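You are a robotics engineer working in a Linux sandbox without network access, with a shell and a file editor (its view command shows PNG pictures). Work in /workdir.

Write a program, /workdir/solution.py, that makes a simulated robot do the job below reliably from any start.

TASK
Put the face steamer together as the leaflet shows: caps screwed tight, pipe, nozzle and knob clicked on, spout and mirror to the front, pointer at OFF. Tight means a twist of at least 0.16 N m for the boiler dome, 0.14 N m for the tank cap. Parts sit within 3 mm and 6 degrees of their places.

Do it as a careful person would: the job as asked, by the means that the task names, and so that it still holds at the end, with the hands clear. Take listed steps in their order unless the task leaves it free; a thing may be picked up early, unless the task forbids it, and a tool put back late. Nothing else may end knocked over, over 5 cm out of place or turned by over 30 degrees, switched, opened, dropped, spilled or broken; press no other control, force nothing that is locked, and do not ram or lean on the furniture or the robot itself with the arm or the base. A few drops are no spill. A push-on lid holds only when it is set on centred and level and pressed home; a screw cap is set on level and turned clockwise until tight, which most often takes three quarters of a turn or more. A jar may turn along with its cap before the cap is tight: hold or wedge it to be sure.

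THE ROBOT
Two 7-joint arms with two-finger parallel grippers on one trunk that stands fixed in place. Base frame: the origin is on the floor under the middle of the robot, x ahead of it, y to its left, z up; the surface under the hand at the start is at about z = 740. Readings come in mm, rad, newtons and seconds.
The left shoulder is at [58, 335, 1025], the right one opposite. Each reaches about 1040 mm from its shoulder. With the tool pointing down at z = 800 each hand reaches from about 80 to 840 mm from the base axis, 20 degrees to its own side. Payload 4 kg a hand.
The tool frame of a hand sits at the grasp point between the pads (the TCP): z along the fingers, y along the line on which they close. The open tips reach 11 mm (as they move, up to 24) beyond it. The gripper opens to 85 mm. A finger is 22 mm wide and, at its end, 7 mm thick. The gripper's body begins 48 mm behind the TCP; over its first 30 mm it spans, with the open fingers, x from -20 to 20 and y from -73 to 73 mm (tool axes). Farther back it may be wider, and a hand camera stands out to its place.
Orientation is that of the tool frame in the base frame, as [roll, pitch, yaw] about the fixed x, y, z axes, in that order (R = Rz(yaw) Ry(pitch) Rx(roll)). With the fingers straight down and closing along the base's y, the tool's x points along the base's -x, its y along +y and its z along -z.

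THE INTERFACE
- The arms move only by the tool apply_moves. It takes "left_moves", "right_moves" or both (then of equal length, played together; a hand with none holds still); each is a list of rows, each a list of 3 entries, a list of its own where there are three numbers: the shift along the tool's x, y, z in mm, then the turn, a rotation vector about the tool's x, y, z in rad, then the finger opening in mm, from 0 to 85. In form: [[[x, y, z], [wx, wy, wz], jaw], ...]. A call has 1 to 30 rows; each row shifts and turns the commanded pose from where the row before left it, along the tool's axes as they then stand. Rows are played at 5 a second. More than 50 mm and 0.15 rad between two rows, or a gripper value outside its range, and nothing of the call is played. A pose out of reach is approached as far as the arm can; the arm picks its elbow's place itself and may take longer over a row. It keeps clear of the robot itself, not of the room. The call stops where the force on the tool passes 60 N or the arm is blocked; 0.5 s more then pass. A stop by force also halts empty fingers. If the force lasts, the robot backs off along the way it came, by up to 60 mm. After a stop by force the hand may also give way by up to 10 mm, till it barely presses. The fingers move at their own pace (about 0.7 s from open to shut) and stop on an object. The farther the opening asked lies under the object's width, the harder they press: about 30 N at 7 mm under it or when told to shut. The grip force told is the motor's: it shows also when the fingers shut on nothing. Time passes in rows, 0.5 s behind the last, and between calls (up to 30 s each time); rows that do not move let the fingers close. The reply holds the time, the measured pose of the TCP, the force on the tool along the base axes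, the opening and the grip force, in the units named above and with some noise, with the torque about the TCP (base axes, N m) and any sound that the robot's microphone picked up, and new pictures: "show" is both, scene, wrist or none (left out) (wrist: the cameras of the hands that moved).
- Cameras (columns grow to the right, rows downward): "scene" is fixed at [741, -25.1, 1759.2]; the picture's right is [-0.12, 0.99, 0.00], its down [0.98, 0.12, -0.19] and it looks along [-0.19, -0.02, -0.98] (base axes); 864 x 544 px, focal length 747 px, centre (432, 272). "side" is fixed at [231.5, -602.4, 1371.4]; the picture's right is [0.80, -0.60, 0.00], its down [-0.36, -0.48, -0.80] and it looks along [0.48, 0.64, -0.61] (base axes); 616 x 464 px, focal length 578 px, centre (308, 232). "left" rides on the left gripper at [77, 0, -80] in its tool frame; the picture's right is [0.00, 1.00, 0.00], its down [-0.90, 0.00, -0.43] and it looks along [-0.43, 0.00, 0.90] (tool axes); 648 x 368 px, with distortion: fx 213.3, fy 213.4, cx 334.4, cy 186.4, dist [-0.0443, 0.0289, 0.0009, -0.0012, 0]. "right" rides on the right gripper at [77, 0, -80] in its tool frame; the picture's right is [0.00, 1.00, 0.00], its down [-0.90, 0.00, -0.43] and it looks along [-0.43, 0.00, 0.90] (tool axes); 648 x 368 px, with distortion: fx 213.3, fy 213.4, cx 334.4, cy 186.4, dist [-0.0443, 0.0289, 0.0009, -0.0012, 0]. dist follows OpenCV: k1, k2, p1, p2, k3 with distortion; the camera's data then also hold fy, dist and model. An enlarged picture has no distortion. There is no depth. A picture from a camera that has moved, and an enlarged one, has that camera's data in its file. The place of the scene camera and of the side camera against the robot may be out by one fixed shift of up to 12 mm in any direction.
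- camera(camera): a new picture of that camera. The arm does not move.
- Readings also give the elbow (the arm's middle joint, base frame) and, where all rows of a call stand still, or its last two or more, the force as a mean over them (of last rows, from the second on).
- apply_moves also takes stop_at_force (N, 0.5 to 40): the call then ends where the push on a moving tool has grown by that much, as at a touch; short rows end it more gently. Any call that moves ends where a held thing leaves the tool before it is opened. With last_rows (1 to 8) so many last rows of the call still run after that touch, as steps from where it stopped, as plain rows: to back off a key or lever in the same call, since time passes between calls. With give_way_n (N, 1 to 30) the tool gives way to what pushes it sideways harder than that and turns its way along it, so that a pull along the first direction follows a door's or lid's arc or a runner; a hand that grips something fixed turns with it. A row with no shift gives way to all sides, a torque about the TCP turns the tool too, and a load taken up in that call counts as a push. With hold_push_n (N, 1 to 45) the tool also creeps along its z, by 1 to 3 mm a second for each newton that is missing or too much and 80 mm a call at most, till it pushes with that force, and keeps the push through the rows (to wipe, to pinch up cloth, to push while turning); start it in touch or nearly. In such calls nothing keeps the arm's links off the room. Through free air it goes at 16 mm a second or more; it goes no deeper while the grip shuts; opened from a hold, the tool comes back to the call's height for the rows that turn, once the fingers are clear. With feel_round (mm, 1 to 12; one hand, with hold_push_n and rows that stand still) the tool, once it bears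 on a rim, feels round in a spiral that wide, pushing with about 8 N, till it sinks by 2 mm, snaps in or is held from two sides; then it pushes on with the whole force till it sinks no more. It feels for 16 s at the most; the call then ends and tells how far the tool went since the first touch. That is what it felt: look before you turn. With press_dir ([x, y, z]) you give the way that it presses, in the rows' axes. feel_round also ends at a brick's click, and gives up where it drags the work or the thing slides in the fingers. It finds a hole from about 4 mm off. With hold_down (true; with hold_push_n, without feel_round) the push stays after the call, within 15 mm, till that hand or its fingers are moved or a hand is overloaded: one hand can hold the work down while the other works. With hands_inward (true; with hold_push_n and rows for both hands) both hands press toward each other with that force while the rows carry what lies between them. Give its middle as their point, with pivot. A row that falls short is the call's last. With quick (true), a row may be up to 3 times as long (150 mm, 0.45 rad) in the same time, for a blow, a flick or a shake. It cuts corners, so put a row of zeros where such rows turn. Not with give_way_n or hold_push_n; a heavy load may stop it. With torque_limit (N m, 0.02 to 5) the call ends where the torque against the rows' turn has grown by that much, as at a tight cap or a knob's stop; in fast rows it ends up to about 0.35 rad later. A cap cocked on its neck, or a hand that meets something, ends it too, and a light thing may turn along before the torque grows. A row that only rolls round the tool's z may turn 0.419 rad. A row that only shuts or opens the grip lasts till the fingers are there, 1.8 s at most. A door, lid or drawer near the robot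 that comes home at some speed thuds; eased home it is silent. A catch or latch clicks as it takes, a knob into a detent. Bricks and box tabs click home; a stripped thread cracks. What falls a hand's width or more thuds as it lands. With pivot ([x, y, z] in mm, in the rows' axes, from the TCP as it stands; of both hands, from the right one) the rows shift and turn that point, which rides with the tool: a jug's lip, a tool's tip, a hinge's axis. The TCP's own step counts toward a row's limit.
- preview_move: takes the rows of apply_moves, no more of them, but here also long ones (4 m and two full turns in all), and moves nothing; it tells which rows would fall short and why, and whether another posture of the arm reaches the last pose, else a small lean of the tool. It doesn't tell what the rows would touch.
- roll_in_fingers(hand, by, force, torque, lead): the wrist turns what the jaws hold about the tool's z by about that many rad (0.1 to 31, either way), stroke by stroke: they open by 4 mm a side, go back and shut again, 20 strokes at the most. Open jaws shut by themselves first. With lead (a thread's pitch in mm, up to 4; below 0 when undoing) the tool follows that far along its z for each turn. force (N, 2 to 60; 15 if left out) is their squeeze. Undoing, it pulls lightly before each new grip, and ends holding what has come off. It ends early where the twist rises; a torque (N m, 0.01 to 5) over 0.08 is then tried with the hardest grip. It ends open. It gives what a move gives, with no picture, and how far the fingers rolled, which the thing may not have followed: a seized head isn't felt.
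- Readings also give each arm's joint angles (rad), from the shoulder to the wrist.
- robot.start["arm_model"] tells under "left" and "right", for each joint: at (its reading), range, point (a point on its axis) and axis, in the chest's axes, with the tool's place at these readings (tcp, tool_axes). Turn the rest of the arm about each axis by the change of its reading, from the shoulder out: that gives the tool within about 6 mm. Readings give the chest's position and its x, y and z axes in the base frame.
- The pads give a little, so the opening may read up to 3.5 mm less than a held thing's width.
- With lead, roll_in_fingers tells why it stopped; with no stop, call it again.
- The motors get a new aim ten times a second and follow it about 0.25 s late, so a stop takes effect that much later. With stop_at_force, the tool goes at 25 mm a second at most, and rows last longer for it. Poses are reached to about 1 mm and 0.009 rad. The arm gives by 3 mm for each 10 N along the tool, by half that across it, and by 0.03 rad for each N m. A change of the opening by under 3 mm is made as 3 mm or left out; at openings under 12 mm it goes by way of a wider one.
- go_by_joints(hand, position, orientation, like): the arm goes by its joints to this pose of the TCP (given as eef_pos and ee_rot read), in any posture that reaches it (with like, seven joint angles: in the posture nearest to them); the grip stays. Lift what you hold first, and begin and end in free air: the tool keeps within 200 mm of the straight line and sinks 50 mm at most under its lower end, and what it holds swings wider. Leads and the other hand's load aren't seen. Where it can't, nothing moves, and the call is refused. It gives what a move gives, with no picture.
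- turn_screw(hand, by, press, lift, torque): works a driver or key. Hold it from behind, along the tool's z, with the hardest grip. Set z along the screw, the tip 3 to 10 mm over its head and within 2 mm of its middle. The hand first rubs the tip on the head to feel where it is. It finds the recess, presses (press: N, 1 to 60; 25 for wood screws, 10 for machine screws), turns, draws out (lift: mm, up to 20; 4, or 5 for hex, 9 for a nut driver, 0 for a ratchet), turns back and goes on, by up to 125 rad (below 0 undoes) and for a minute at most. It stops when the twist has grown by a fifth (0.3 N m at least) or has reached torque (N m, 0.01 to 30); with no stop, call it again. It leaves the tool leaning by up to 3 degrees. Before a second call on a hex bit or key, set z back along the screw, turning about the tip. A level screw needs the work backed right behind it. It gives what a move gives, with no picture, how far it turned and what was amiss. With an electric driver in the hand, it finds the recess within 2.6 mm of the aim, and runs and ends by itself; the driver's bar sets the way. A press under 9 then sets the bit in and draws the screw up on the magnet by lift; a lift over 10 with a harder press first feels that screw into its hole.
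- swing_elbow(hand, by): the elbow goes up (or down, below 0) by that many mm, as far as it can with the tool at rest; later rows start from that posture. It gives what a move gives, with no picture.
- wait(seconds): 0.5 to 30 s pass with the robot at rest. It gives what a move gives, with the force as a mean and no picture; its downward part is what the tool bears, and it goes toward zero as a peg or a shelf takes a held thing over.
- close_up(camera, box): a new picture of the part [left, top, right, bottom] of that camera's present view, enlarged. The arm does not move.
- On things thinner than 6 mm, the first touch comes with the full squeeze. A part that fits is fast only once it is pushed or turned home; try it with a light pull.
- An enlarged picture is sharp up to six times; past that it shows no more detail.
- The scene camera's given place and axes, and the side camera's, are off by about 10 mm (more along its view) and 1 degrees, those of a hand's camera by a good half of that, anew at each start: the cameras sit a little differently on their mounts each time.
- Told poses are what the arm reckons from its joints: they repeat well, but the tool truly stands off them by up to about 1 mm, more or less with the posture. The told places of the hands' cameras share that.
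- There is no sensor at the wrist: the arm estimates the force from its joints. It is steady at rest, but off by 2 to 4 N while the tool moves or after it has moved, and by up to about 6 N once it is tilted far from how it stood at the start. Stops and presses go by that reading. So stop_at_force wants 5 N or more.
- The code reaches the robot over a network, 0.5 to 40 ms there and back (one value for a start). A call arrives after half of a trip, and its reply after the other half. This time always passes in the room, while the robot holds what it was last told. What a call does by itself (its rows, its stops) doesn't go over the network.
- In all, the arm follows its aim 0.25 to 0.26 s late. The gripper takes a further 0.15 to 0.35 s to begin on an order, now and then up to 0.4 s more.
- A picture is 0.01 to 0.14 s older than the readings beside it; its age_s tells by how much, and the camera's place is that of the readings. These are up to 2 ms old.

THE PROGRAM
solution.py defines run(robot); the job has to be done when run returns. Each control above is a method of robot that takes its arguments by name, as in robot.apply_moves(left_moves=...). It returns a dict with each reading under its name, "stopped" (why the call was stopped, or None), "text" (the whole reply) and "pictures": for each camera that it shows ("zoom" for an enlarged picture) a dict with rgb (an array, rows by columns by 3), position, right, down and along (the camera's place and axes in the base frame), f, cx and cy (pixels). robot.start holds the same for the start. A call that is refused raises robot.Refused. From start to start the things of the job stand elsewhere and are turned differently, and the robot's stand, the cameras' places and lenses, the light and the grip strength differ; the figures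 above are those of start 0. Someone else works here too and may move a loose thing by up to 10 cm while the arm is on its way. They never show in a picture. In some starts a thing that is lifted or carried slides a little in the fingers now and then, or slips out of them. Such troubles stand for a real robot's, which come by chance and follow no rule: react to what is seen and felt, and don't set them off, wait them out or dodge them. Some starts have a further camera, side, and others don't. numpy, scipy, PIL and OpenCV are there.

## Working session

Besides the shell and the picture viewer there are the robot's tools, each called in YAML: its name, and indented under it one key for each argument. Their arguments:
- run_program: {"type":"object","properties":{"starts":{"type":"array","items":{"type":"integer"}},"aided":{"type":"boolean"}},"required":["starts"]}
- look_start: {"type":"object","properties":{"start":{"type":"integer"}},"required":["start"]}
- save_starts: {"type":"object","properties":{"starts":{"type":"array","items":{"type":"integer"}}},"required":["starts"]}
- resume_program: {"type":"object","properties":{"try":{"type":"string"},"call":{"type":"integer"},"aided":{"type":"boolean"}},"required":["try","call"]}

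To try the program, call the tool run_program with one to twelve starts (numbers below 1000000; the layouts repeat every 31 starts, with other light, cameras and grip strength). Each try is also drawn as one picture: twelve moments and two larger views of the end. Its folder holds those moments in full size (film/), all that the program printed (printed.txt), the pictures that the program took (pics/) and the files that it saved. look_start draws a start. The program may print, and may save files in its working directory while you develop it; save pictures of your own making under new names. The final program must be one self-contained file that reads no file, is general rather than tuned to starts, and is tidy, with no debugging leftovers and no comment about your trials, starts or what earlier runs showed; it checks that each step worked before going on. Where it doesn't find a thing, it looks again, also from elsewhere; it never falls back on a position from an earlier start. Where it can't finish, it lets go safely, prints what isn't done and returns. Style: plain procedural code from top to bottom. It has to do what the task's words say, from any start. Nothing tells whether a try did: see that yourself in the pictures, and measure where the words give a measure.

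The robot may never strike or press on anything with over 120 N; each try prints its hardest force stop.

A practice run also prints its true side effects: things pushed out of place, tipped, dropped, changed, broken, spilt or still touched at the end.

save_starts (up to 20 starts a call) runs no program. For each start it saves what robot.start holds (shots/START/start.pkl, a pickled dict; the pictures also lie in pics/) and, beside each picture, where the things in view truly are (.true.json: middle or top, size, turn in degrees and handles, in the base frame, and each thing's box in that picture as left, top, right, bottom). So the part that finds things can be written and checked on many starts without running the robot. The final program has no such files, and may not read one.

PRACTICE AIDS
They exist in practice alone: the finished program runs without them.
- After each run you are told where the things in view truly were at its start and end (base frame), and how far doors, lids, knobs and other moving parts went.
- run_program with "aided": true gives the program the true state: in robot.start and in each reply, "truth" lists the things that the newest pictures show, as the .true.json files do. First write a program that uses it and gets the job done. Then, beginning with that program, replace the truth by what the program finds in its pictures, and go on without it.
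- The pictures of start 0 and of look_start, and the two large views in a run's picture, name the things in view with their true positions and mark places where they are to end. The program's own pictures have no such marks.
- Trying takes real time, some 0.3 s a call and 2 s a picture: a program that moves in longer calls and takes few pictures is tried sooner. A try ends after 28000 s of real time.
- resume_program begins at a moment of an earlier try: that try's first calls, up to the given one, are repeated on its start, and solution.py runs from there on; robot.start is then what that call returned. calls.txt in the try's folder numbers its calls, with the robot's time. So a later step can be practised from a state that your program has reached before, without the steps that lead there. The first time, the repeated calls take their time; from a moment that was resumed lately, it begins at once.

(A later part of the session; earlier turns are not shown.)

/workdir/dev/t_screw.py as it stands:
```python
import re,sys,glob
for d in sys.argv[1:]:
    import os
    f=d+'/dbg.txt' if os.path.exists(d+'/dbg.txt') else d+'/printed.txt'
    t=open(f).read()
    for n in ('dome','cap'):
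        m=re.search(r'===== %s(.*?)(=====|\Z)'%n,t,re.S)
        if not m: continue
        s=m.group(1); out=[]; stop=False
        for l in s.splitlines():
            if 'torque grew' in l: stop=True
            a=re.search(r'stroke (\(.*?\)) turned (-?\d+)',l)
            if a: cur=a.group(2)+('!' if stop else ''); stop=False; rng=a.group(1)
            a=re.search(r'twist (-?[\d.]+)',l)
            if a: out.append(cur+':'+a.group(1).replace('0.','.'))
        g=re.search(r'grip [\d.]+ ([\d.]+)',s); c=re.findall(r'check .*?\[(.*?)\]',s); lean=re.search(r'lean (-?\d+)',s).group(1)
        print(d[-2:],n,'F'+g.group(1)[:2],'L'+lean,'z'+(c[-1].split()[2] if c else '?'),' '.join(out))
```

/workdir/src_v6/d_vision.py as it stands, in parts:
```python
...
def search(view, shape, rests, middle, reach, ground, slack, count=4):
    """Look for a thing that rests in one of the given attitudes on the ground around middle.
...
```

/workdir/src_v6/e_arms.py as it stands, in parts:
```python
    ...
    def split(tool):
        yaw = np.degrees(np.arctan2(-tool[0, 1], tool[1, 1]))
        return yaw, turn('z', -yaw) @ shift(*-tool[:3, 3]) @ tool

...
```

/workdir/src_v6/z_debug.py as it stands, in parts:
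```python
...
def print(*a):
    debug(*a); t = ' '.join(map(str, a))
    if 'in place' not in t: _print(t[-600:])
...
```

run_program:
  starts: [229,230,231,232,233,234,235,236,248,249,250,251]

```text
start 229: the program ran to its end; ended at 702 s after 412 calls; force stops 0; side effects: none; picture: runs/026_start229/film.png
truly, at the start (base frame, mm): steamer housing middle [642.0, -53.0, 772.0], turned -99.0 degrees; boiler cup middle [512.0, 162.0, 772.0], turned -91.0 degrees; sealing ring middle [709.0, 284.0, 755.0], turned -91.0 degrees; herb basket middle [707.0, 159.0, 759.0], turned -91.0 degrees; cucumber chunk middle [663.0, 220.0, 764.0], turned -91.0 degrees; water tank middle [520.0, -378.0, 790.0], turned -95.0 degrees; filter cartridge middle [631.0, -268.0, 779.0], turned -95.0 degrees; battery pack middle [619.0, -388.0, 772.0], turned -95.0 degrees; scent vial middle [575.0, -323.0, 768.0], turned -95.0 degrees; stem mirror middle [715.0, -401.0, 821.0], turned -95.0 degrees; boiler dome middle [519.0, 287.0, 783.0], turned -91.0 degrees; steam pipe middle [607.0, 155.0, 771.0], turned -91.0 degrees; nozzle head middle [616.0, 291.0, 769.0], turned -126.0 degrees; tank cap middle [531.0, -259.0, 758.0], turned -95.0 degrees; timer knob middle [726.0, -272.0, 753.0], turned -45.0 degrees; blue tank tray middle [620.0, -327.0, 752.0], turned -95.0 degrees
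truly, at the end (base frame, mm): steamer housing middle [646.0, -52.0, 772.0], turned -102.0 degrees; boiler cup middle [671.0, -5.0, 794.0], turned -114.0 degrees; sealing ring middle [671.0, -4.0, 808.0], turned -104.0 degrees; herb basket middle [670.0, -5.0, 817.0], turned -103.0 degrees; cucumber chunk middle [670.0, -5.0, 826.0], turned -113.0 degrees; water tank middle [656.0, -111.0, 818.0], turned -13.0 degrees; filter cartridge middle [657.0, -110.0, 839.0], turned -78.0 degrees; battery pack middle [589.0, -101.0, 794.0], turned -102.0 degrees; scent vial middle [601.0, -42.0, 796.0], turned -67.0 degrees; stem mirror middle [707.0, -67.0, 849.0], turned -102.0 degrees; boiler dome middle [671.0, -5.0, 832.0], turned 37.0 degrees; steam pipe middle [671.0, -5.0, 882.0], turned -103.0 degrees; nozzle head middle [662.0, -3.0, 921.0], turned -102.0 degrees; tank cap middle [656.0, -111.0, 866.0], turned 41.0 degrees; timer knob middle [609.0, 15.0, 801.0], turned -102.0 degrees; blue tank tray middle [620.0, -330.0, 752.0], turned -96.0 degrees

start 230: the program ran to its end; ended at 682 s after 404 calls; force stops 0; side effects: none; picture: runs/026_start230/film.png
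truly, at the start (base frame, mm): steamer housing middle [640.0, 5.0, 772.0], turned -92.0 degrees; boiler cup middle [525.0, 197.0, 772.0], turned -88.0 degrees; sealing ring middle [716.0, 327.0, 755.0], turned -88.0 degrees; herb basket middle [720.0, 203.0, 759.0], turned -88.0 degrees; cucumber chunk middle [673.0, 261.0, 764.0], turned -88.0 degrees; water tank middle [531.0, -306.0, 790.0], turned -93.0 degrees; filter cartridge middle [636.0, -191.0, 779.0], turned -93.0 degrees; battery pack middle [631.0, -310.0, 772.0], turned -93.0 degrees; scent vial middle [583.0, -248.0, 768.0], turned -93.0 degrees; stem mirror middle [727.0, -320.0, 821.0], turned -93.0 degrees; boiler dome middle [526.0, 322.0, 783.0], turned -88.0 degrees; steam pipe middle [620.0, 194.0, 771.0], turned -88.0 degrees; nozzle head middle [623.0, 330.0, 769.0], turned -123.0 degrees; tank cap middle [536.0, -186.0, 758.0], turned -93.0 degrees; timer knob middle [731.0, -190.0, 753.0], turned -43.0 degrees; blue boiler tray middle [623.0, 260.0, 746.0], turned -88.0 degrees
truly, at the end (base frame, mm): steamer housing middle [640.0, 5.0, 772.0], turned -92.0 degrees; boiler cup middle [657.0, 56.0, 794.0], turned -100.0 degrees; sealing ring middle [657.0, 57.0, 808.0], turned -108.0 degrees; herb basket middle [656.0, 57.0, 817.0], turned -100.0 degrees; cucumber chunk middle [657.0, 56.0, 826.0], turned -109.0 degrees; water tank middle [661.0, -51.0, 818.0], turned -2.0 degrees; filter cartridge middle [661.0, -50.0, 839.0], turned -86.0 degrees; battery pack middle [593.0, -54.0, 794.0], turned -92.0 degrees; scent vial middle [594.0, 6.0, 796.0], turned -65.0 degrees; stem mirror middle [700.0, 1.0, 849.0], turned -91.0 degrees; boiler dome middle [657.0, 56.0, 832.0], turned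 91.0 degrees; steam pipe middle [657.0, 56.0, 882.0], turned -100.0 degrees; nozzle head middle [647.0, 57.0, 921.0], turned -92.0 degrees; tank cap middle [661.0, -51.0, 866.0], turned 44.0 degrees; timer knob middle [592.0, 64.0, 801.0], turned -92.0 degrees; blue boiler tray middle [623.0, 260.0, 746.0], turned -88.0 degrees

start 231: the program ran to its end; ended at 708 s after 398 calls; force stops 0; side effects: none; picture: runs/026_start231/film.png
truly, at the start (base frame, mm): steamer housing middle [658.0, 17.0, 772.0], turned -89.0 degrees; boiler cup middle [567.0, 200.0, 772.0], turned -90.0 degrees; sealing ring middle [762.0, 325.0, 755.0], turned -90.0 degrees; herb basket middle [762.0, 200.0, 759.0], turned -90.0 degrees; cucumber chunk middle [717.0, 260.0, 764.0], turned -90.0 degrees; water tank middle [536.0, -316.0, 790.0], turned -101.0 degrees; filter cartridge middle [657.0, -218.0, 779.0], turned -101.0 degrees; battery pack middle [634.0, -335.0, 772.0], turned -101.0 degrees; scent vial middle [596.0, -267.0, 768.0], turned -101.0 degrees; stem mirror middle [728.0, -359.0, 821.0], turned -101.0 degrees; boiler dome middle [572.0, 325.0, 783.0], turned -90.0 degrees; steam pipe middle [662.0, 195.0, 771.0], turned -90.0 degrees; nozzle head middle [669.0, 331.0, 769.0], turned -125.0 degrees; tank cap middle [559.0, -198.0, 758.0], turned -101.0 degrees; timer knob middle [751.0, -231.0, 753.0], turned -51.0 degrees; blue boiler tray middle [667.0, 260.0, 746.0], turned -90.0 degrees
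truly, at the end (base frame, mm): steamer housing middle [656.0, 17.0, 772.0], turned -92.0 degrees; boiler cup middle [673.0, 68.0, 794.0], turned -101.0 degrees; sealing ring middle [673.0, 68.0, 808.0], turned -131.0 degrees; herb basket middle [673.0, 68.0, 817.0], turned -101.0 degrees; cucumber chunk middle [673.0, 68.0, 826.0], turned -111.0 degrees; water tank middle [677.0, -39.0, 818.0], turned -93.0 degrees; filter cartridge middle [676.0, -39.0, 839.0], turned -83.0 degrees; battery pack middle [609.0, -42.0, 794.0], turned -92.0 degrees; scent vial middle [611.0, 18.0, 796.0], turned -62.0 degrees; stem mirror middle [716.0, 13.0, 849.0], turned -91.0 degrees; boiler dome middle [673.0, 68.0, 832.0], turned 89.0 degrees; steam pipe middle [673.0, 68.0, 882.0], turned -101.0 degrees; nozzle head middle [663.0, 69.0, 921.0], turned -92.0 degrees; tank cap middle [677.0, -39.0, 866.0], turned 106.0 degrees; timer knob middle [608.0, 76.0, 801.0], turned -91.0 degrees; blue tank tray middle [640.0, -276.0, 752.0], turned -101.0 degrees

start 232: the program ran to its end; ended at 824 s after 444 calls; force stops 0; side effects: none; picture: runs/026_start232/film.png
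truly, at the start (base frame, mm): steamer housing middle [690.0, -52.0, 772.0], turned -92.0 degrees; boiler cup middle [567.0, 150.0, 772.0], turned -90.0 degrees; sealing ring middle [762.0, 275.0, 755.0], turned -90.0 degrees; herb basket middle [762.0, 150.0, 759.0], turned -90.0 degrees; cucumber chunk middle [717.0, 210.0, 764.0], turned -90.0 degrees; water tank middle [576.0, -377.0, 790.0], turned -87.0 degrees; filter cartridge middle [669.0, -252.0, 779.0], turned -87.0 degrees; battery pack middle [676.0, -372.0, 772.0], turned -87.0 degrees; scent vial middle [623.0, -315.0, 768.0], turned -87.0 degrees; stem mirror middle [773.0, -372.0, 821.0], turned -87.0 degrees; boiler dome middle [572.0, 275.0, 783.0], turned -90.0 degrees; steam pipe middle [662.0, 145.0, 771.0], turned -90.0 degrees; nozzle head middle [669.0, 281.0, 769.0], turned -125.0 degrees; tank cap middle [569.0, -257.0, 758.0], turned -87.0 degrees; timer knob middle [764.0, -242.0, 753.0], turned -37.0 degrees; blue boiler tray middle [667.0, 210.0, 746.0], turned -90.0 degrees
truly, at the end (base frame, mm): steamer housing middle [686.0, -50.0, 772.0], turned -100.0 degrees; boiler cup middle [709.0, -1.0, 794.0], turned -110.0 degrees; sealing ring middle [709.0, -2.0, 808.0], turned -102.0 degrees; herb basket middle [709.0, -1.0, 817.0], turned -109.0 degrees; cucumber chunk middle [709.0, -1.0, 826.0], turned -110.0 degrees; water tank middle [698.0, -108.0, 818.0], turned -11.0 degrees; filter cartridge middle [699.0, -108.0, 839.0], turned -77.0 degrees; battery pack middle [630.0, -101.0, 794.0], turned 79.0 degrees; scent vial middle [641.0, -42.0, 796.0], turned -57.0 degrees; stem mirror middle [742.0, -63.0, 849.0], turned -100.0 degrees; boiler dome middle [710.0, -1.0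, 832.0], turned 49.0 degrees; steam pipe middle [710.0, -1.0, 882.0], turned -104.0 degrees; nozzle head middle [700.0, 0.0, 921.0], turned -101.0 degrees; tank cap middle [698.0, -108.0, 866.0], turned 77.0 degrees; timer knob middle [647.0, 16.0, 801.0], turned -100.0 degrees; blue tank tray middle [668.0, -316.0, 752.0], turned -88.0 degrees

start 233: the program ran to its end; ended at 710 s after 418 calls; force stops 0; side effects: none; picture: runs/026_start233/film.png
truly, at the start (base frame, mm): steamer housing middle [647.0, -60.0, 772.0], turned -88.0 degrees; boiler cup middle [567.0, 150.0, 772.0], turned -90.0 degrees; sealing ring middle [762.0, 275.0, 755.0], turned -90.0 degrees; herb basket middle [762.0, 150.0, 759.0], turned -90.0 degrees; cucumber chunk middle [717.0, 210.0, 764.0], turned -90.0 degrees; water tank middle [551.0, -384.0, 790.0], turned -93.0 degrees; filter cartridge middle [658.0, -271.0, 779.0], turned -93.0 degrees; battery pack middle [651.0, -390.0, 772.0], turned -93.0 degrees; scent vial middle [604.0, -328.0, 768.0], turned -93.0 degrees; stem mirror middle [747.0, -401.0, 821.0], turned -93.0 degrees; boiler dome middle [572.0, 275.0, 783.0], turned -90.0 degrees; steam pipe middle [662.0, 145.0, 771.0], turned -90.0 degrees; nozzle head middle [669.0, 281.0, 769.0], turned -125.0 degrees; tank cap middle [558.0, -265.0, 758.0], turned -93.0 degrees; timer knob middle [753.0, -271.0, 753.0], turned -43.0 degrees; blue tank tray middle [649.0, -330.0, 752.0], turned -93.0 degrees
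truly, at the end (base frame, mm): steamer housing middle [647.0, -60.0, 772.0], turned -88.0 degrees; boiler cup middle [660.0, -7.0, 794.0], turned -89.0 degrees; sealing ring middle [660.0, -7.0, 808.0], turned -106.0 degrees; herb basket middle [659.0, -7.0, 817.0], turned -98.0 degrees; cucumber chunk middle [660.0, -7.0, 826.0], turned -108.0 degrees; water tank middle [671.0, -114.0, 818.0], turned 1.0 degrees; filter cartridge middle [671.0, -114.0, 839.0], turned -83.0 degrees; battery pack middle [604.0, -122.0, 794.0], turned -88.0 degrees; scent vial middle [602.0, -61.0, 796.0], turned -51.0 degrees; stem mirror middle [707.0, -60.0, 849.0], turned -88.0 degrees; boiler dome middle [660.0, -7.0, 832.0], turned 59.0 degrees; steam pipe middle [660.0, -7.0, 882.0], turned -108.0 degrees; nozzle head middle [651.0, -8.0, 922.0], turned -88.0 degrees; tank cap middle [671.0, -114.0, 866.0], turned 38.0 degrees; timer knob middle [595.0, -4.0, 801.0], turned -89.0 degrees; blue tank tray middle [649.0, -330.0, 752.0], turned -93.0 degrees

start 234: the program ran to its end; ended at 695 s after 403 calls; force stops 0; side effects: none; picture: runs/026_start234/film.png
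truly, at the start (base frame, mm): steamer housing middle [663.0, 5.0, 772.0], turned -95.0 degrees; boiler cup middle [577.0, 197.0, 772.0], turned -91.0 degrees; sealing ring middle [774.0, 319.0, 755.0], turned -91.0 degrees; herb basket middle [772.0, 194.0, 759.0], turned -91.0 degrees; cucumber chunk middle [728.0, 254.0, 764.0], turned -91.0 degrees; water tank middle [569.0, -339.0, 790.0], turned -88.0 degrees; filter cartridge middle [666.0, -216.0, 779.0], turned -88.0 degrees; battery pack middle [669.0, -336.0, 772.0], turned -88.0 degrees; scent vial middle [618.0, -278.0, 768.0], turned -88.0 degrees; stem mirror middle [766.0, -338.0, 821.0], turned -88.0 degrees; boiler dome middle [584.0, 322.0, 783.0], turned -91.0 degrees; steam pipe middle [671.0, 190.0, 771.0], turned -91.0 degrees; nozzle head middle [681.0, 326.0, 769.0], turned -126.0 degrees; tank cap middle [566.0, -219.0, 758.0], turned -88.0 degrees; timer knob middle [760.0, -209.0, 753.0], turned -38.0 degrees; blue boiler tray middle [678.0, 255.0, 746.0], turned -91.0 degrees
truly, at the end (base frame, mm): steamer housing middle [662.0, 6.0, 772.0], turned -95.0 degrees; boiler cup middle [682.0, 57.0, 794.0], turned -106.0 degrees; sealing ring middle [682.0, 56.0, 808.0], turned -125.0 degrees; herb basket middle [682.0, 56.0, 817.0], turned -105.0 degrees; cucumber chunk middle [682.0, 56.0, 826.0], turned -107.0 degrees; water tank middle [679.0, -51.0, 818.0], turned -6.0 degrees; filter cartridge middle [679.0, -51.0, 839.0], turned -65.0 degrees; battery pack middle [612.0, -50.0, 794.0], turned -95.0 degrees; scent vial middle [617.0, 10.0, 796.0], turned -54.0 degrees; stem mirror middle [721.0, -1.0, 849.0], turned -94.0 degrees; boiler dome middle [682.0, 56.0, 832.0],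 turned 84.0 degrees; steam pipe middle [682.0, 56.0, 882.0], turned -97.0 degrees; nozzle head middle [672.0, 57.0, 921.0], turned -95.0 degrees; tank cap middle [679.0, -51.0, 866.0], turned 106.0 degrees; timer knob middle [617.0, 68.0, 801.0], turned -95.0 degrees; blue tank tray middle [663.0, -279.0, 752.0], turned -89.0 degrees

start 235: the program ran to its end; ended at 678 s after 394 calls; force stops 0; side effects: none; picture: runs/026_start235/film.png
truly, at the start (base frame, mm): steamer housing middle [603.0, -50.0, 772.0], turned -99.0 degrees; boiler cup middle [517.0, 150.0, 772.0], turned -90.0 degrees; sealing ring middle [712.0, 275.0, 755.0], turned -90.0 degrees; herb basket middle [712.0, 150.0, 759.0], turned -90.0 degrees; cucumber chunk middle [667.0, 210.0, 764.0], turned -90.0 degrees; water tank middle [513.0, -400.0, 790.0], turned -88.0 degrees; filter cartridge middle [608.0, -276.0, 779.0], turned -88.0 degrees; battery pack middle [613.0, -396.0, 772.0], turned -88.0 degrees; scent vial middle [561.0, -338.0, 768.0], turned -88.0 degrees; stem mirror middle [710.0, -397.0, 821.0], turned -88.0 degrees; boiler dome middle [522.0, 275.0, 783.0], turned -90.0 degrees; steam pipe middle [612.0, 145.0, 771.0], turned -90.0 degrees; nozzle head middle [619.0, 281.0, 769.0], turned -125.0 degrees; tank cap middle [508.0, -280.0, 758.0], turned -88.0 degrees; timer knob middle [703.0, -267.0, 753.0], turned -38.0 degrees; blue boiler tray middle [617.0, 210.0, 746.0], turned -90.0 degrees
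truly, at the end (base frame, mm): steamer housing middle [604.0, -50.0, 772.0], turned -100.0 degrees; boiler cup middle [628.0, -2.0, 794.0], turned -99.0 degrees; sealing ring middle [627.0, -2.0, 808.0], turned -118.0 degrees; herb basket middle [627.0, -2.0, 817.0], turned -110.0 degrees; cucumber chunk middle [628.0, -1.0, 826.0], turned -110.0 degrees; water tank middle [616.0, -108.0, 818.0], turned -10.0 degrees; filter cartridge middle [615.0, -109.0, 839.0], turned -68.0 degrees; battery pack middle [549.0, -101.0, 794.0], turned 80.0 degrees; scent vial middle [559.0, -42.0, 796.0], turned -57.0 degrees; stem mirror middle [663.0, -63.0, 849.0], turned -100.0 degrees; boiler dome middle [628.0, -2.0, 832.0], turned 80.0 degrees; steam pipe middle [628.0, -2.0, 882.0], turned -100.0 degrees; nozzle head middle [618.0, 0.0, 921.0], turned -100.0 degrees; tank cap middle [616.0, -108.0, 866.0], turned 62.0 degrees; timer knob middle [565.0, 16.0, 801.0], turned -99.0 degrees; blue tank tray middle [606.0, -336.0, 752.0], turned -88.0 degrees

start 236: the program ran to its end; ended at 789 s after 461 calls; force stops 0; side effects: none; picture: runs/026_start236/film.png
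truly, at the start (base frame, mm): steamer housing middle [613.0, -54.0, 772.0], turned -78.0 degrees; boiler cup middle [494.0, 165.0, 772.0], turned -96.0 degrees; sealing ring middle [701.0, 269.0, 755.0], turned -96.0 degrees; herb basket middle [688.0, 145.0, 759.0], turned -96.0 degrees; cucumber chunk middle [650.0, 209.0, 764.0], turned -96.0 degrees; water tank middle [507.0, -369.0, 790.0], turned -91.0 degrees; filter cartridge middle [609.0, -251.0, 779.0], turned -91.0 degrees; battery pack middle [607.0, -371.0, 772.0], turned -91.0 degrees; scent vial middle [558.0, -310.0, 768.0], turned -91.0 degrees; stem mirror middle [703.0, -378.0, 821.0], turned -91.0 degrees; boiler dome middle [512.0, 289.0, 783.0], turned -96.0 degrees; steam pipe middle [588.0, 150.0, 771.0], turned -96.0 degrees; nozzle head middle [609.0, 284.0, 769.0], turned -131.0 degrees; tank cap middle [509.0, -249.0, 758.0], turned -91.0 degrees; timer knob middle [704.0, -248.0, 753.0], turned -41.0 degrees; blue boiler tray middle [600.0, 214.0, 746.0], turned -96.0 degrees
truly, at the end (base frame, mm): steamer housing middle [612.0, -53.0, 772.0], turned -79.0 degrees; boiler cup middle [617.0, 1.0, 794.0], turned -104.0 degrees; sealing ring middle [617.0, 0.0, 808.0], turned -124.0 degrees; herb basket middle [617.0, 0.0, 817.0], turned -115.0 degrees; cucumber chunk middle [618.0, 0.0, 826.0], turned -114.0 degrees; water tank middle [645.0, -103.0, 818.0], turned -80.0 degrees; filter cartridge middle [645.0, -103.0, 839.0], turned -80.0 degrees; battery pack middle [579.0, -121.0, 794.0], turned -79.0 degrees; scent vial middle [568.0, -62.0, 796.0], turned -39.0 degrees; stem mirror middle [674.0, -43.0, 849.0], turned -79.0 degrees; boiler dome middle [617.0, 1.0, 832.0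], turned 75.0 degrees; steam pipe middle [617.0, 1.0, 882.0], turned -104.0 degrees; nozzle head middle [607.0, -1.0, 920.0], turned -78.0 degrees; tank cap middle [645.0, -103.0, 866.0], turned 50.0 degrees; timer knob middle [552.0, -6.0, 801.0], turned -79.0 degrees; blue tank tray middle [603.0, -312.0, 752.0], turned -91.0 degrees

start 248: the program ran to its end; ended at 691 s after 407 calls; force stops 0; side effects: none; picture: runs/026_start248/film.png
truly, at the start (base frame, mm): steamer housing middle [642.0, 15.0, 772.0], turned -91.0 degrees; boiler cup middle [521.0, 212.0, 772.0], turned -88.0 degrees; sealing ring middle [711.0, 345.0, 755.0], turned -88.0 degrees; herb basket middle [716.0, 220.0, 759.0], turned -88.0 degrees; cucumber chunk middle [668.0, 278.0, 764.0], turned -88.0 degrees; water tank middle [520.0, -301.0, 790.0], turned -91.0 degrees; filter cartridge middle [622.0, -183.0, 779.0], turned -91.0 degrees; battery pack middle [620.0, -303.0, 772.0], turned -91.0 degrees; scent vial middle [571.0, -242.0, 768.0], turned -91.0 degrees; stem mirror middle [716.0, -309.0, 821.0], turned -91.0 degrees; boiler dome middle [521.0, 337.0, 783.0], turned -88.0 degrees; steam pipe middle [616.0, 211.0, 771.0], turned -88.0 degrees; nozzle head middle [618.0, 347.0, 769.0], turned -123.0 degrees; tank cap middle [522.0, -181.0, 758.0], turned -91.0 degrees; timer knob middle [717.0, -179.0, 753.0], turned -41.0 degrees; blue tank tray middle [616.0, -243.0, 752.0], turned -91.0 degrees
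truly, at the end (base frame, mm): steamer housing middle [645.0, 19.0, 772.0], turned -98.0 degrees; boiler cup middle [666.0, 68.0, 794.0], turned -105.0 degrees; sealing ring middle [666.0, 68.0, 808.0], turned -128.0 degrees; herb basket middle [666.0, 68.0, 817.0], turned -104.0 degrees; cucumber chunk middle [665.0, 68.0, 826.0], turned -113.0 degrees; water tank middle [659.0, -39.0, 818.0], turned -9.0 degrees; filter cartridge middle [659.0, -38.0, 839.0], turned -91.0 degrees; battery pack middle [591.0, -35.0, 794.0], turned -98.0 degrees; scent vial middle [600.0, 25.0, 796.0], turned -69.0 degrees; stem mirror middle [704.0, 8.0, 849.0], turned -97.0 degrees; boiler dome middle [667.0, 68.0, 832.0], turned 85.0 degrees; steam pipe middle [667.0, 68.0, 882.0], turned -96.0 degrees; nozzle head middle [657.0, 69.0, 920.0], turned -98.0 degrees; tank cap middle [659.0, -39.0, 866.0], turned 40.0 degrees; timer knob middle [603.0, 83.0, 801.0], turned -98.0 degrees; blue boiler tray middle [618.0, 276.0, 746.0], turned -88.0 degrees

start 249: the program ran to its end; ended at 677 s after 394 calls; force stops 0; side effects: none; picture: runs/026_start249/film.png
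truly, at the start (base frame, mm): steamer housing middle [644.0, 99.0, 772.0], turned -103.0 degrees; boiler cup middle [524.0, 302.0, 772.0], turned -92.0 degrees; sealing ring middle [723.0, 422.0, 755.0], turned -92.0 degrees; herb basket middle [719.0, 297.0, 759.0], turned -92.0 degrees; cucumber chunk middle [676.0, 358.0, 764.0], turned -92.0 degrees; water tank middle [519.0, -233.0, 790.0], turned -91.0 degrees; filter cartridge middle [621.0, -115.0, 779.0], turned -91.0 degrees; battery pack middle [619.0, -235.0, 772.0], turned -91.0 degrees; scent vial middle [570.0, -174.0, 768.0], turned -91.0 degrees; stem mirror middle [716.0, -241.0, 821.0], turned -91.0 degrees; boiler dome middle [533.0, 427.0, 783.0], turned -92.0 degrees; steam pipe middle [619.0, 294.0, 771.0], turned -92.0 degrees; nozzle head middle [630.0, 430.0, 769.0], turned -127.0 degrees; tank cap middle [521.0, -113.0, 758.0], turned -91.0 degrees; timer knob middle [716.0, -111.0, 753.0], turned -41.0 degrees; blue tank tray middle [615.0, -175.0, 752.0], turned -91.0 degrees
truly, at the end (base frame, mm): steamer housing middle [644.0, 99.0, 772.0], turned -103.0 degrees; boiler cup middle [671.0, 146.0, 794.0], turned -104.0 degrees; sealing ring middle [670.0, 146.0, 808.0], turned -113.0 degrees; herb basket middle [670.0, 145.0, 817.0], turned -94.0 degrees; cucumber chunk middle [670.0, 146.0, 826.0], turned -104.0 degrees; water tank middle [653.0, 40.0, 818.0], turned -14.0 degrees; filter cartridge middle [652.0, 41.0, 839.0], turned -85.0 degrees; battery pack middle [586.0, 51.0, 794.0], turned -103.0 degrees; scent vial middle [600.0, 109.0, 796.0], turned -74.0 degrees; stem mirror middle [705.0, 83.0, 849.0], turned -103.0 degrees; boiler dome middle [670.0, 146.0,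 832.0], turned 86.0 degrees; steam pipe middle [670.0, 146.0, 882.0], turned -105.0 degrees; nozzle head middle [661.0, 149.0, 921.0], turned -103.0 degrees; tank cap middle [653.0, 40.0, 866.0], turned 136.0 degrees; timer knob middle [608.0, 167.0, 801.0], turned -102.0 degrees; towel middle [622.0, -488.0, 761.0], its own corners [[533.0, -457.0, 743.0], [656.0, -532.0, 743.0], [766.0, -508.0, 743.0], [540.0, -420.0, 743.0]], 26% lying open

start 250: the program ran to its end; ended at 701 s after 410 calls; force stops 0; side effects: none; picture: runs/026_start250/film.png
truly, at the start (base frame, mm): steamer housing middle [593.0, 50.0, 772.0], turned -92.0 degrees; boiler cup middle [515.0, 267.0, 772.0], turned -92.0 degrees; sealing ring middle [715.0, 383.0, 755.0], turned -92.0 degrees; herb basket middle [710.0, 259.0, 759.0], turned -92.0 degrees; cucumber chunk middle [667.0, 320.0, 764.0], turned -92.0 degrees; water tank middle [511.0, -258.0, 790.0], turned -90.0 degrees; filter cartridge middle [611.0, -138.0, 779.0], turned -90.0 degrees; battery pack middle [611.0, -258.0, 772.0], turned -90.0 degrees; scent vial middle [561.0, -198.0, 768.0], turned -90.0 degrees; stem mirror middle [708.0, -262.0, 821.0], turned -90.0 degrees; boiler dome middle [525.0, 392.0, 783.0], turned -92.0 degrees; steam pipe middle [610.0, 258.0, 771.0], turned -92.0 degrees; nozzle head middle [622.0, 393.0, 769.0], turned -127.0 degrees; tank cap middle [511.0, -138.0, 758.0], turned -90.0 degrees; timer knob middle [706.0, -132.0, 753.0], turned -40.0 degrees; blue tank tray middle [606.0, -198.0, 752.0], turned -90.0 degrees
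truly, at the end (base frame, mm): steamer housing middle [592.0, 51.0, 772.0], turned -94.0 degrees; boiler cup middle [610.0, 102.0, 794.0], turned -106.0 degrees; sealing ring middle [610.0, 102.0, 808.0], turned -124.0 degrees; herb basket middle [610.0, 101.0, 817.0], turned -117.0 degrees; cucumber chunk middle [611.0, 101.0, 826.0], turned -116.0 degrees; water tank middle [611.0, -5.0, 818.0], turned -5.0 degrees; filter cartridge middle [610.0, -4.0, 839.0], turned -84.0 degrees; battery pack middle [543.0, -6.0, 794.0], turned -94.0 degrees; scent vial middle [547.0, 54.0, 796.0], turned -64.0 degrees; stem mirror middle [654.0, 45.0, 849.0], turned -94.0 degrees; boiler dome middle [611.0, 102.0, 832.0], turned 74.0 degrees; steam pipe middle [611.0, 102.0, 882.0], turned -107.0 degrees; nozzle head middle [601.0, 103.0, 920.0], turned -94.0 degrees; tank cap middle [611.0, -5.0, 866.0], turned 75.0 degrees; timer knob middle [546.0, 112.0, 801.0], turned -94.0 degrees; blue boiler tray middle [617.0, 323.0, 746.0], turned -92.0 degrees

start 251: the program ran to its end; ended at 843 s after 486 calls; force stops 0; side effects: none; picture: runs/026_start251/film.png
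truly, at the start (base frame, mm): steamer housing middle [680.0, 0.0, 772.0], turned -76.0 degrees; boiler cup middle [562.0, 215.0, 772.0], turned -89.0 degrees; sealing ring middle [754.0, 345.0, 755.0], turned -89.0 degrees; herb basket middle [757.0, 220.0, 759.0], turned -89.0 degrees; cucumber chunk middle [710.0, 279.0, 764.0], turned -89.0 degrees; water tank middle [555.0, -328.0, 790.0], turned -97.0 degrees; filter cartridge middle [670.0, -222.0, 779.0], turned -97.0 degrees; battery pack middle [655.0, -341.0, 772.0], turned -97.0 degrees; scent vial middle [613.0, -275.0, 768.0], turned -97.0 degrees; stem mirror middle [750.0, -358.0, 821.0], turned -97.0 degrees; boiler dome middle [564.0, 340.0, 783.0], turned -89.0 degrees; steam pipe middle [657.0, 213.0, 771.0], turned -89.0 degrees; nozzle head middle [661.0, 348.0, 769.0], turned -124.0 degrees; tank cap middle [571.0, -209.0, 758.0], turned -97.0 degrees; timer knob middle [765.0, -229.0, 753.0], turned -47.0 degrees; blue tank tray middle [657.0, -280.0, 752.0], turned -97.0 degrees
truly, at the end (base frame, mm): steamer housing middle [679.0, 0.0, 772.0], turned -77.0 degrees; boiler cup middle [681.0, 54.0, 794.0], turned -104.0 degrees; sealing ring middle [680.0, 55.0, 808.0], turned -126.0 degrees; herb basket middle [681.0, 53.0, 817.0], turned -94.0 degrees; cucumber chunk middle [680.0, 54.0, 826.0], turned -105.0 degrees; water tank middle [713.0, -48.0, 818.0], turned 12.0 degrees; filter cartridge middle [712.0, -48.0, 839.0], turned -86.0 degrees; battery pack middle [648.0, -69.0, 794.0], turned -77.0 degrees; scent vial middle [634.0, -11.0, 796.0], turned -44.0 degrees; stem mirror middle [738.0, 13.0, 849.0], turned -76.0 degrees; boiler dome middle [681.0, 54.0, 832.0], turned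 61.0 degrees; steam pipe middle [681.0, 54.0, 882.0], turned -95.0 degrees; nozzle head middle [672.0, 52.0, 921.0], turned -77.0 degrees; tank cap middle [713.0, -48.0, 866.0], turned 124.0 degrees; timer knob middle [616.0, 45.0, 801.0], turned -76.0 degrees; blue tank tray middle [657.0, -283.0, 752.0], turned -98.0 degrees
```

```bash
cd /workdir; export OMP_NUM_THREADS=1; python3 dev/t_screw.py runs/026_start*; for d in runs/026_start*; do echo $d thud $(grep -c "thud" $d/dbg.txt) left $(grep -c "left the" $d/dbg.txt) insp $(grep -c inspect $d/dbg.txt) felt $(grep -c "felt" $d/dbg.txt) maynot $(grep -c "may not" $d/dbg.txt) snaps $(grep -c "snap" $d/dbg.txt); done; grep -h "inspect\|missing" runs/026_start{232,236,251}/dbg.txt | cut -c1-140
```

```text
29 dome F30 L8 z-0.01 28:-.02 119:.02 210:.01 301:.07 392:.00 483:.01 525!:-.06 533:.20 541:.22 549:.50
29 cap F38 L0 z0.3 147:.03 322:.05 497:.00 534!:-.01 542:.48
30 dome F22 L0 z0.51 56:.02 231:.04 406:-.02 533!:-.30 541:.45
30 cap F25 L0 z0.37 27!:-.02 35:-.01 43:.03 51:.09 59:.01 234:.01 409:.01 546!:-.03 554:.68
31 dome F36 L0 z0.12 56:.05 231:.11 406:-.04 530!:-.20 538:.30 546:.65
31 cap F37 L8 z0.4 63:.16 154:-.02 245:.00 336:.00 427:.05 518:.01 533!:-.02 541:.22 549:.73
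32 dome F34 L15 z-0.13 28:.04 91:.02 154:.02 217:-.09 280:.03 343:-.06 406:-.02 469:.00 532:.12 538!:-.22 546:.78
32 cap F43 L0 z0.4 175:.03 350:-.01 525:.12 534!:-.24 542:.21 550:.78
33 dome F31 L8 z0.11 21:.04 112:-.10 203:.01 294:.02 385:.01 476:.02 523!:-.23 531:.21 539:.23 547:.83
33 cap F30 L0 z0.43 147:.03 322:.01 497:.11 542!:.00 550:.90
34 dome F34 L0 z0.42 49:.08 224:.13 399:.03 526!:-.27 534:.27 542:.61
34 cap F35 L8 z0.42 56:.14 154:.05 252:.00 350:-.09 448:.07 538!:-.02 546:.41 554:.31
35 dome F24 L0 z-0.27 56:.01 231:.03 406:.04 531!:-.27 539:.28 547:.58
35 cap F24 L0 z0.46 147:.06 322:-.12 497:.09 530!:-.10 538:.27 546:.53
36 dome F20 L0 z-0.05 56:-.03 231:.01 256!:-.03 264:.00 272:.02 280:.04 288:.04 463:-.05 538!:-.28 546:.35 554:.64
36 cap F24 L0 z0.16 154:-.03 329:.02 504:.05 533!:.00 541:.24 549:.58
48 dome F33 L0 z0.31 56:.04 231:.03 406:.02 535!:-.20 543:.70
48 cap F33 L0 z0.37 154:-.09 329:.03 504:.09 542!:-.14 550:.38 556!:.02 564:.96
49 dome F22 L0 z-0.13 56:-.11 231:.10 406:.09 530!:-.26 538:.27 546:.93
49 cap F28 L8 z0.27 56:.00 182:.00 308:.01 434:-.06 544!:-.13 552:.67
50 dome F27 L0 z0.31 56:.01 231:-.11 406:.13 458!:-.08 466:-.16 474:-.02 482:-.02 490:.09 535!:-.37 543:.83
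50 cap F34 L0 z0.83 175:.05 350:.02 525:.12 542!:.05 550:.36 558:.87
51 dome F27 L8 z0.07 42:.07 50!:-.03 58:.03 66:-.05 74:.03 82:.02 187:-.01 248!:-.02 256:-.10 264:.05 272:.15 280:-.01 385:.11 465!:.00 473:.04 481:-.02 489:.04 497:.07 524!:-.20 532:.20 540:.43
51 cap F26 L8 z0.36 42:.17 105:.06 168:.00 231:.03 294:.00 357:.03 420:.02 483:.02 540!:.01 548:.73
runs/026_start229 thud 0 left 0 insp 0 felt 1 maynot 0 snaps 3
runs/026_start230 thud 0 left 0 insp 0 felt 1 maynot 0 snaps 3
runs/026_start231 thud 0 left 0 insp 0 felt 1 maynot 0 snaps 3
runs/026_start232 thud 0 left 1 insp 2 felt 1 maynot 0 snaps 3
runs/026_start233 thud 0 left 0 insp 0 felt 0 maynot 0 snaps 3
runs/026_start234 thud 0 left 0 insp 0 felt 0 maynot 0 snaps 3
runs/026_start235 thud 0 left 0 insp 0 felt 1 maynot 0 snaps 3
runs/026_start236 thud 0 left 0 insp 0 felt 2 maynot 0 snaps 3
runs/026_start248 thud 0 left 0 insp 0 felt 3 maynot 0 snaps 3
runs/026_start249 thud 0 left 0 insp 0 felt 1 maynot 0 snaps 3
runs/026_start250 thud 0 left 0 insp 0 felt 1 maynot 0 snaps 3
runs/026_start251 thud 0 left 1 insp 1 felt 2 maynot 0 snaps 3
[162 267] missing dome 0.00 
[170 284] inspect dome [588. 204. 744.] score 0.51 [593.6  197.7  744.41] 
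[420 756] inspect mirror [ 832. -396.  740.] score 0.39 [ 769.38 -371.05  744.32] 
[265 477] missing cap 0.00 
[273 494] inspect cap [ 624. -196.  744.] score 0.49 [ 625.95 -197.71  743.91] 
```

```bash
cd /workdir; cat > /tmp/mir.txt <<'EOF'
025_start217 642 15 -91 704 11
025_start218 644 98 -103 701 82
025_start219 589 51 -96 652 42
025_start220 677 0 -81 735 7
025_start221 645 -46 -84 706 -42
025_start222 654 53 -89 714 52
025_start223 584 -10 -98 643 -20
025_start224 662 3 -105 720 -15
025_start225 673 54 -95 731 48
025_start226 641 -5 -84 703 -1
025_start227 646 48 -99 707 36
025_start228 692 14 -90 752 13
026_start229 646 -52 -102 707 -67
026_start230 640 5 -92 700 1
026_start231 656 17 -92 716 13
026_start232 686 -50 -100 742 -63
026_start233 647 -60 -88 707 -60
026_start234 662 6 -95 721 -1
026_start235 604 -50 -100 663 -63
026_start236 612 -53 -79 674 -43
026_start248 645 19 -98 704 8
026_start249 644 99 -103 705 83
026_start250 592 51 -94 654 45
026_start251 679 0 -77 738 13
EOF
python3 - <<'EOF'
import numpy as np,re
for l in open('/tmp/mir.txt'):
    d,*v=l.split(); hx,hy,a,mx,my=map(float,v); a=np.radians(a); R=np.array([[np.cos(a),-np.sin(a)],[np.sin(a),np.cos(a)]])
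    o=R.T@[mx-hx,my-hy]-[2,60]
    t=open(f'runs/{d}/dbg.txt').read().split('===== mirror')[1].splitlines()
    plan=[x for x in t if ' plan ' in x][-1]; down=[x for x in t if ' down ' in x or ' felt ' in x][-1]; chk=[x for x in t if ' check ' in x]
    print(d[-3:],'true %5.1f %5.1f'%tuple(o),re.search(r'lean \S+',plan)[0],re.search(r'tool \S+',plan)[0],'|',down.split(']',1)[1].strip()[:75],'|',len(chk),chk[-1].split('check')[1].split(']')[0])
EOF
```

```text
217 true   0.9   2.1 lean 8 tool -8/10->-8/10 | down [ 0.06  0.37 -0.28 -0.11  0.22 -0.35] [0.8, -1.0, 2.3] | 1  0.53/0.57 [ 0.18 -0.83 -0.09 -2.4   0.    0.18
218 true   0.8  -0.9 lean -8 tool 8/-18->8/-18 | down [ 0.29  0.58 -0.34  0.06 -0.05 -0.05] [-1.5, -2.3, 3.0] | 13  0.36/0.37 [ 0.06  0.31 -0.26  0.42  0.13 -0.14
219 true   0.4   3.6 lean 0 tool 0/10->0/10 | felt [-0.92  1.14 -0.84  0.79  0.92 -1.01] [3.1, 2.5, 6.6] | 5  0.58/0.63 [ 0.55 -1.04  0.13 -2.46 -0.05  0.22
220 true   0.2  -1.6 lean -15 tool 14/-18->14/-18 | down [ 0.48  0.63 -0.14  0.35 -0.07 -0.05] [-0.9, -0.4, 4.3] | 1  0.28/0.29 [ 0.04  0.5   0.21  1.79  0.03 -0.07
221 true   0.4   1.1 lean -15 tool 14/-18->14/-18 | down [ 0.13  0.3  -0.6  -0.04 -0.11 -0.02] [0.7, 1.5, 0.9] | 1  0.28/0.29 [ 0.08  0.57 -0.34 -0.75  0.09  0.47
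222 true   0.0  -0.0 lean 8 tool -8/18->-8/18 | down [ 0.16  0.49 -0.12  0.23 -0.14 -0.22] [0.9, -0.9, 6.2] | 1  0.57/0.59 [ 0.38 -0.54 -0.28  0.11 -0.29  1.13
223 true  -0.3  -0.2 lean 0 tool 0/-0->0/0 | down [-0.51 -0.41 -0.22  0.02  0.34 -0.12] [-0.8, 0.1, 4.7] | 5  0.57/0.59 [-0.1  -1.   -0.25 -0.08  0.    0.13
224 true   0.4   0.7 lean 8 tool -8/10->-8/10 | down [ 0.11 -0.31 -0.48 -0.09  0.    0.21] [-2.5, -1.3, 2.5] | 1  0.54/0.57 [ 0.3  -0.5  -0.48 -0.07  0.01  0.58
225 true  -1.1  -1.7 lean -15 tool 14/-18->14/-18 | down [ 0.29 -0.17 -0.03 -0.15 -0.02 -0.12] [0.7, -0.6, 1.6] | 1  0.30/0.29 [-0.22  0.84  0.18  2.16  0.1  -0.15
226 true   0.5   2.1 lean 8 tool -8/10->-8/10 | down [ 0.47  0.01 -0.22  0.12 -0.12 -0.06] [-0.9, -1.2, 1.1] | 1  0.58/0.61 [ 0.42 -0.73 -0.11 -1.56 -0.01  0.05
227 true   0.3   2.1 lean 8 tool -8/10->-8/10 | down [-0.23 -0.08 -0.09 -0.04  0.11 -0.23] [-1.4, -2.7, 3.8] | 1  0.49/0.54 [ 0.36 -0.77 -0.24 -1.75 -0.01  0.16
228 true  -1.0   0.0 lean -15 tool 14/-18->14/-18 | down [ 0.19  0.37 -0.52  0.11  0.16 -0.13] [0.2, 2.4, 3.4] | 1  0.28/0.29 [-0.15  0.7  -0.49  0.76 -0.12  0.46
229 true  -0.0   2.8 lean -8 tool 6/-18->8/-18 | down [ 0.12  0.12 -0.39  0.18 -0.26  0.31] [0.0, -0.5, 0.5] | 2  0.52/0.58 [-0.17 -0.88 -0.2  -2.19 -0.01  0.61
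230 true  -0.1   0.1 lean -8 tool 6/-18->8/-18 | down [-0.13  0.03  0.01 -0.06  0.07  0.17] [0.0, -0.6, 2.4] | 1  0.35/0.36 [ 0.04  0.54 -0.02  0.5   0.1   0.72
231 true  -0.1   0.1 lean 8 tool -8/10->-8/10 | down [-0.32 -0.42 -0.49 -0.02 -0.02  0.05] [-2.4, -1.4, 2.8] | 1  0.58/0.60 [ 0.53 -0.51 -0.43  0.02 -0.1   0.15
232 true   1.1  -2.6 lean -15 tool 11/-18->14/-18 | down [ 0.21  0.12  0.47 -0.1  -0.04  0.13] [0.1, -0.8, 3.7] | 1  0.35/0.41 [0.07 0.59 0.22 2.44 0.23 0.39
233 true   0.1  -0.0 lean 8 tool -8/10->-8/10 | down [ 0.08 -0.13 -0.64 -0.02 -0.2  -0.01] [1.6, -1.2, 2.6] | 5  0.58/0.60 [ 0.31 -0.6  -0.28 -0.02 -0.02  0.15
234 true  -0.2  -0.6 lean -15 tool 14/-18->14/-18 | down [ 0.87  0.14 -0.05  0.04  0.05  0.03] [3.0, -2.3, -0.4] | 1  0.27/0.29 [ 0.24  0.58 -0.07  0.39  0.13  0.6 
235 true   0.6   0.4 lean 0 tool 0/0->0/0 | down [-0.46  0.41 -0.48  0.09  0.04 -0.06] [-2.6, -2.4, 2.6] | 1  0.58/0.60 [ 0.23 -0.65 -0.55 -0.12 -0.02  0.08
236 true   0.0   2.8 lean 0 tool -1/-10->-0/-10 | down [-0.33 -0.24 -0.58  0.17  0.17 -0.02] [-1.0, -1.1, 1.4] | 10  0.51/0.57 [-0.18 -0.93  0.17 -2.38  0.14  0.08
248 true   0.7  -0.0 lean 8 tool -8/10->-8/10 | down [-0.46 -0.69 -0.03 -0.18  0.06 -0.17] [-1.4, -0.8, 3.7] | 1  0.52/0.55 [ 0.16 -0.92 -0.23 -0.18 -0.01  0.76
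249 true  -0.1   3.0 lean 8 tool -8/18->-8/18 | down [-0.43 -1.39 -0.44 -0.26 -0.09 -0.49] [-1.6, -1.5, 0.8] | 1  0.53/0.59 [-0.02 -0.86 -0.2  -2.33 -0.21  0.38
250 true  -0.3   2.3 lean 0 tool 0/10->0/10 | down [-0.1   0.12 -0.25  0.06  0.11 -0.12] [1.2, 2.6, 2.1] | 1  0.55/0.59 [ 0.29 -0.83 -0.2  -1.45  0.    0.21
251 true  -1.4   0.4 lean -15 tool 14/-18->14/-18 | down [ 0.22  0.36 -0.32 -0.08 -0.19 -0.1 ] [-0.4, 0.0, 3.5] | 1  0.28/0.29 [ 0.01  0.89 -0.13  0.31  0.04  0.29
```

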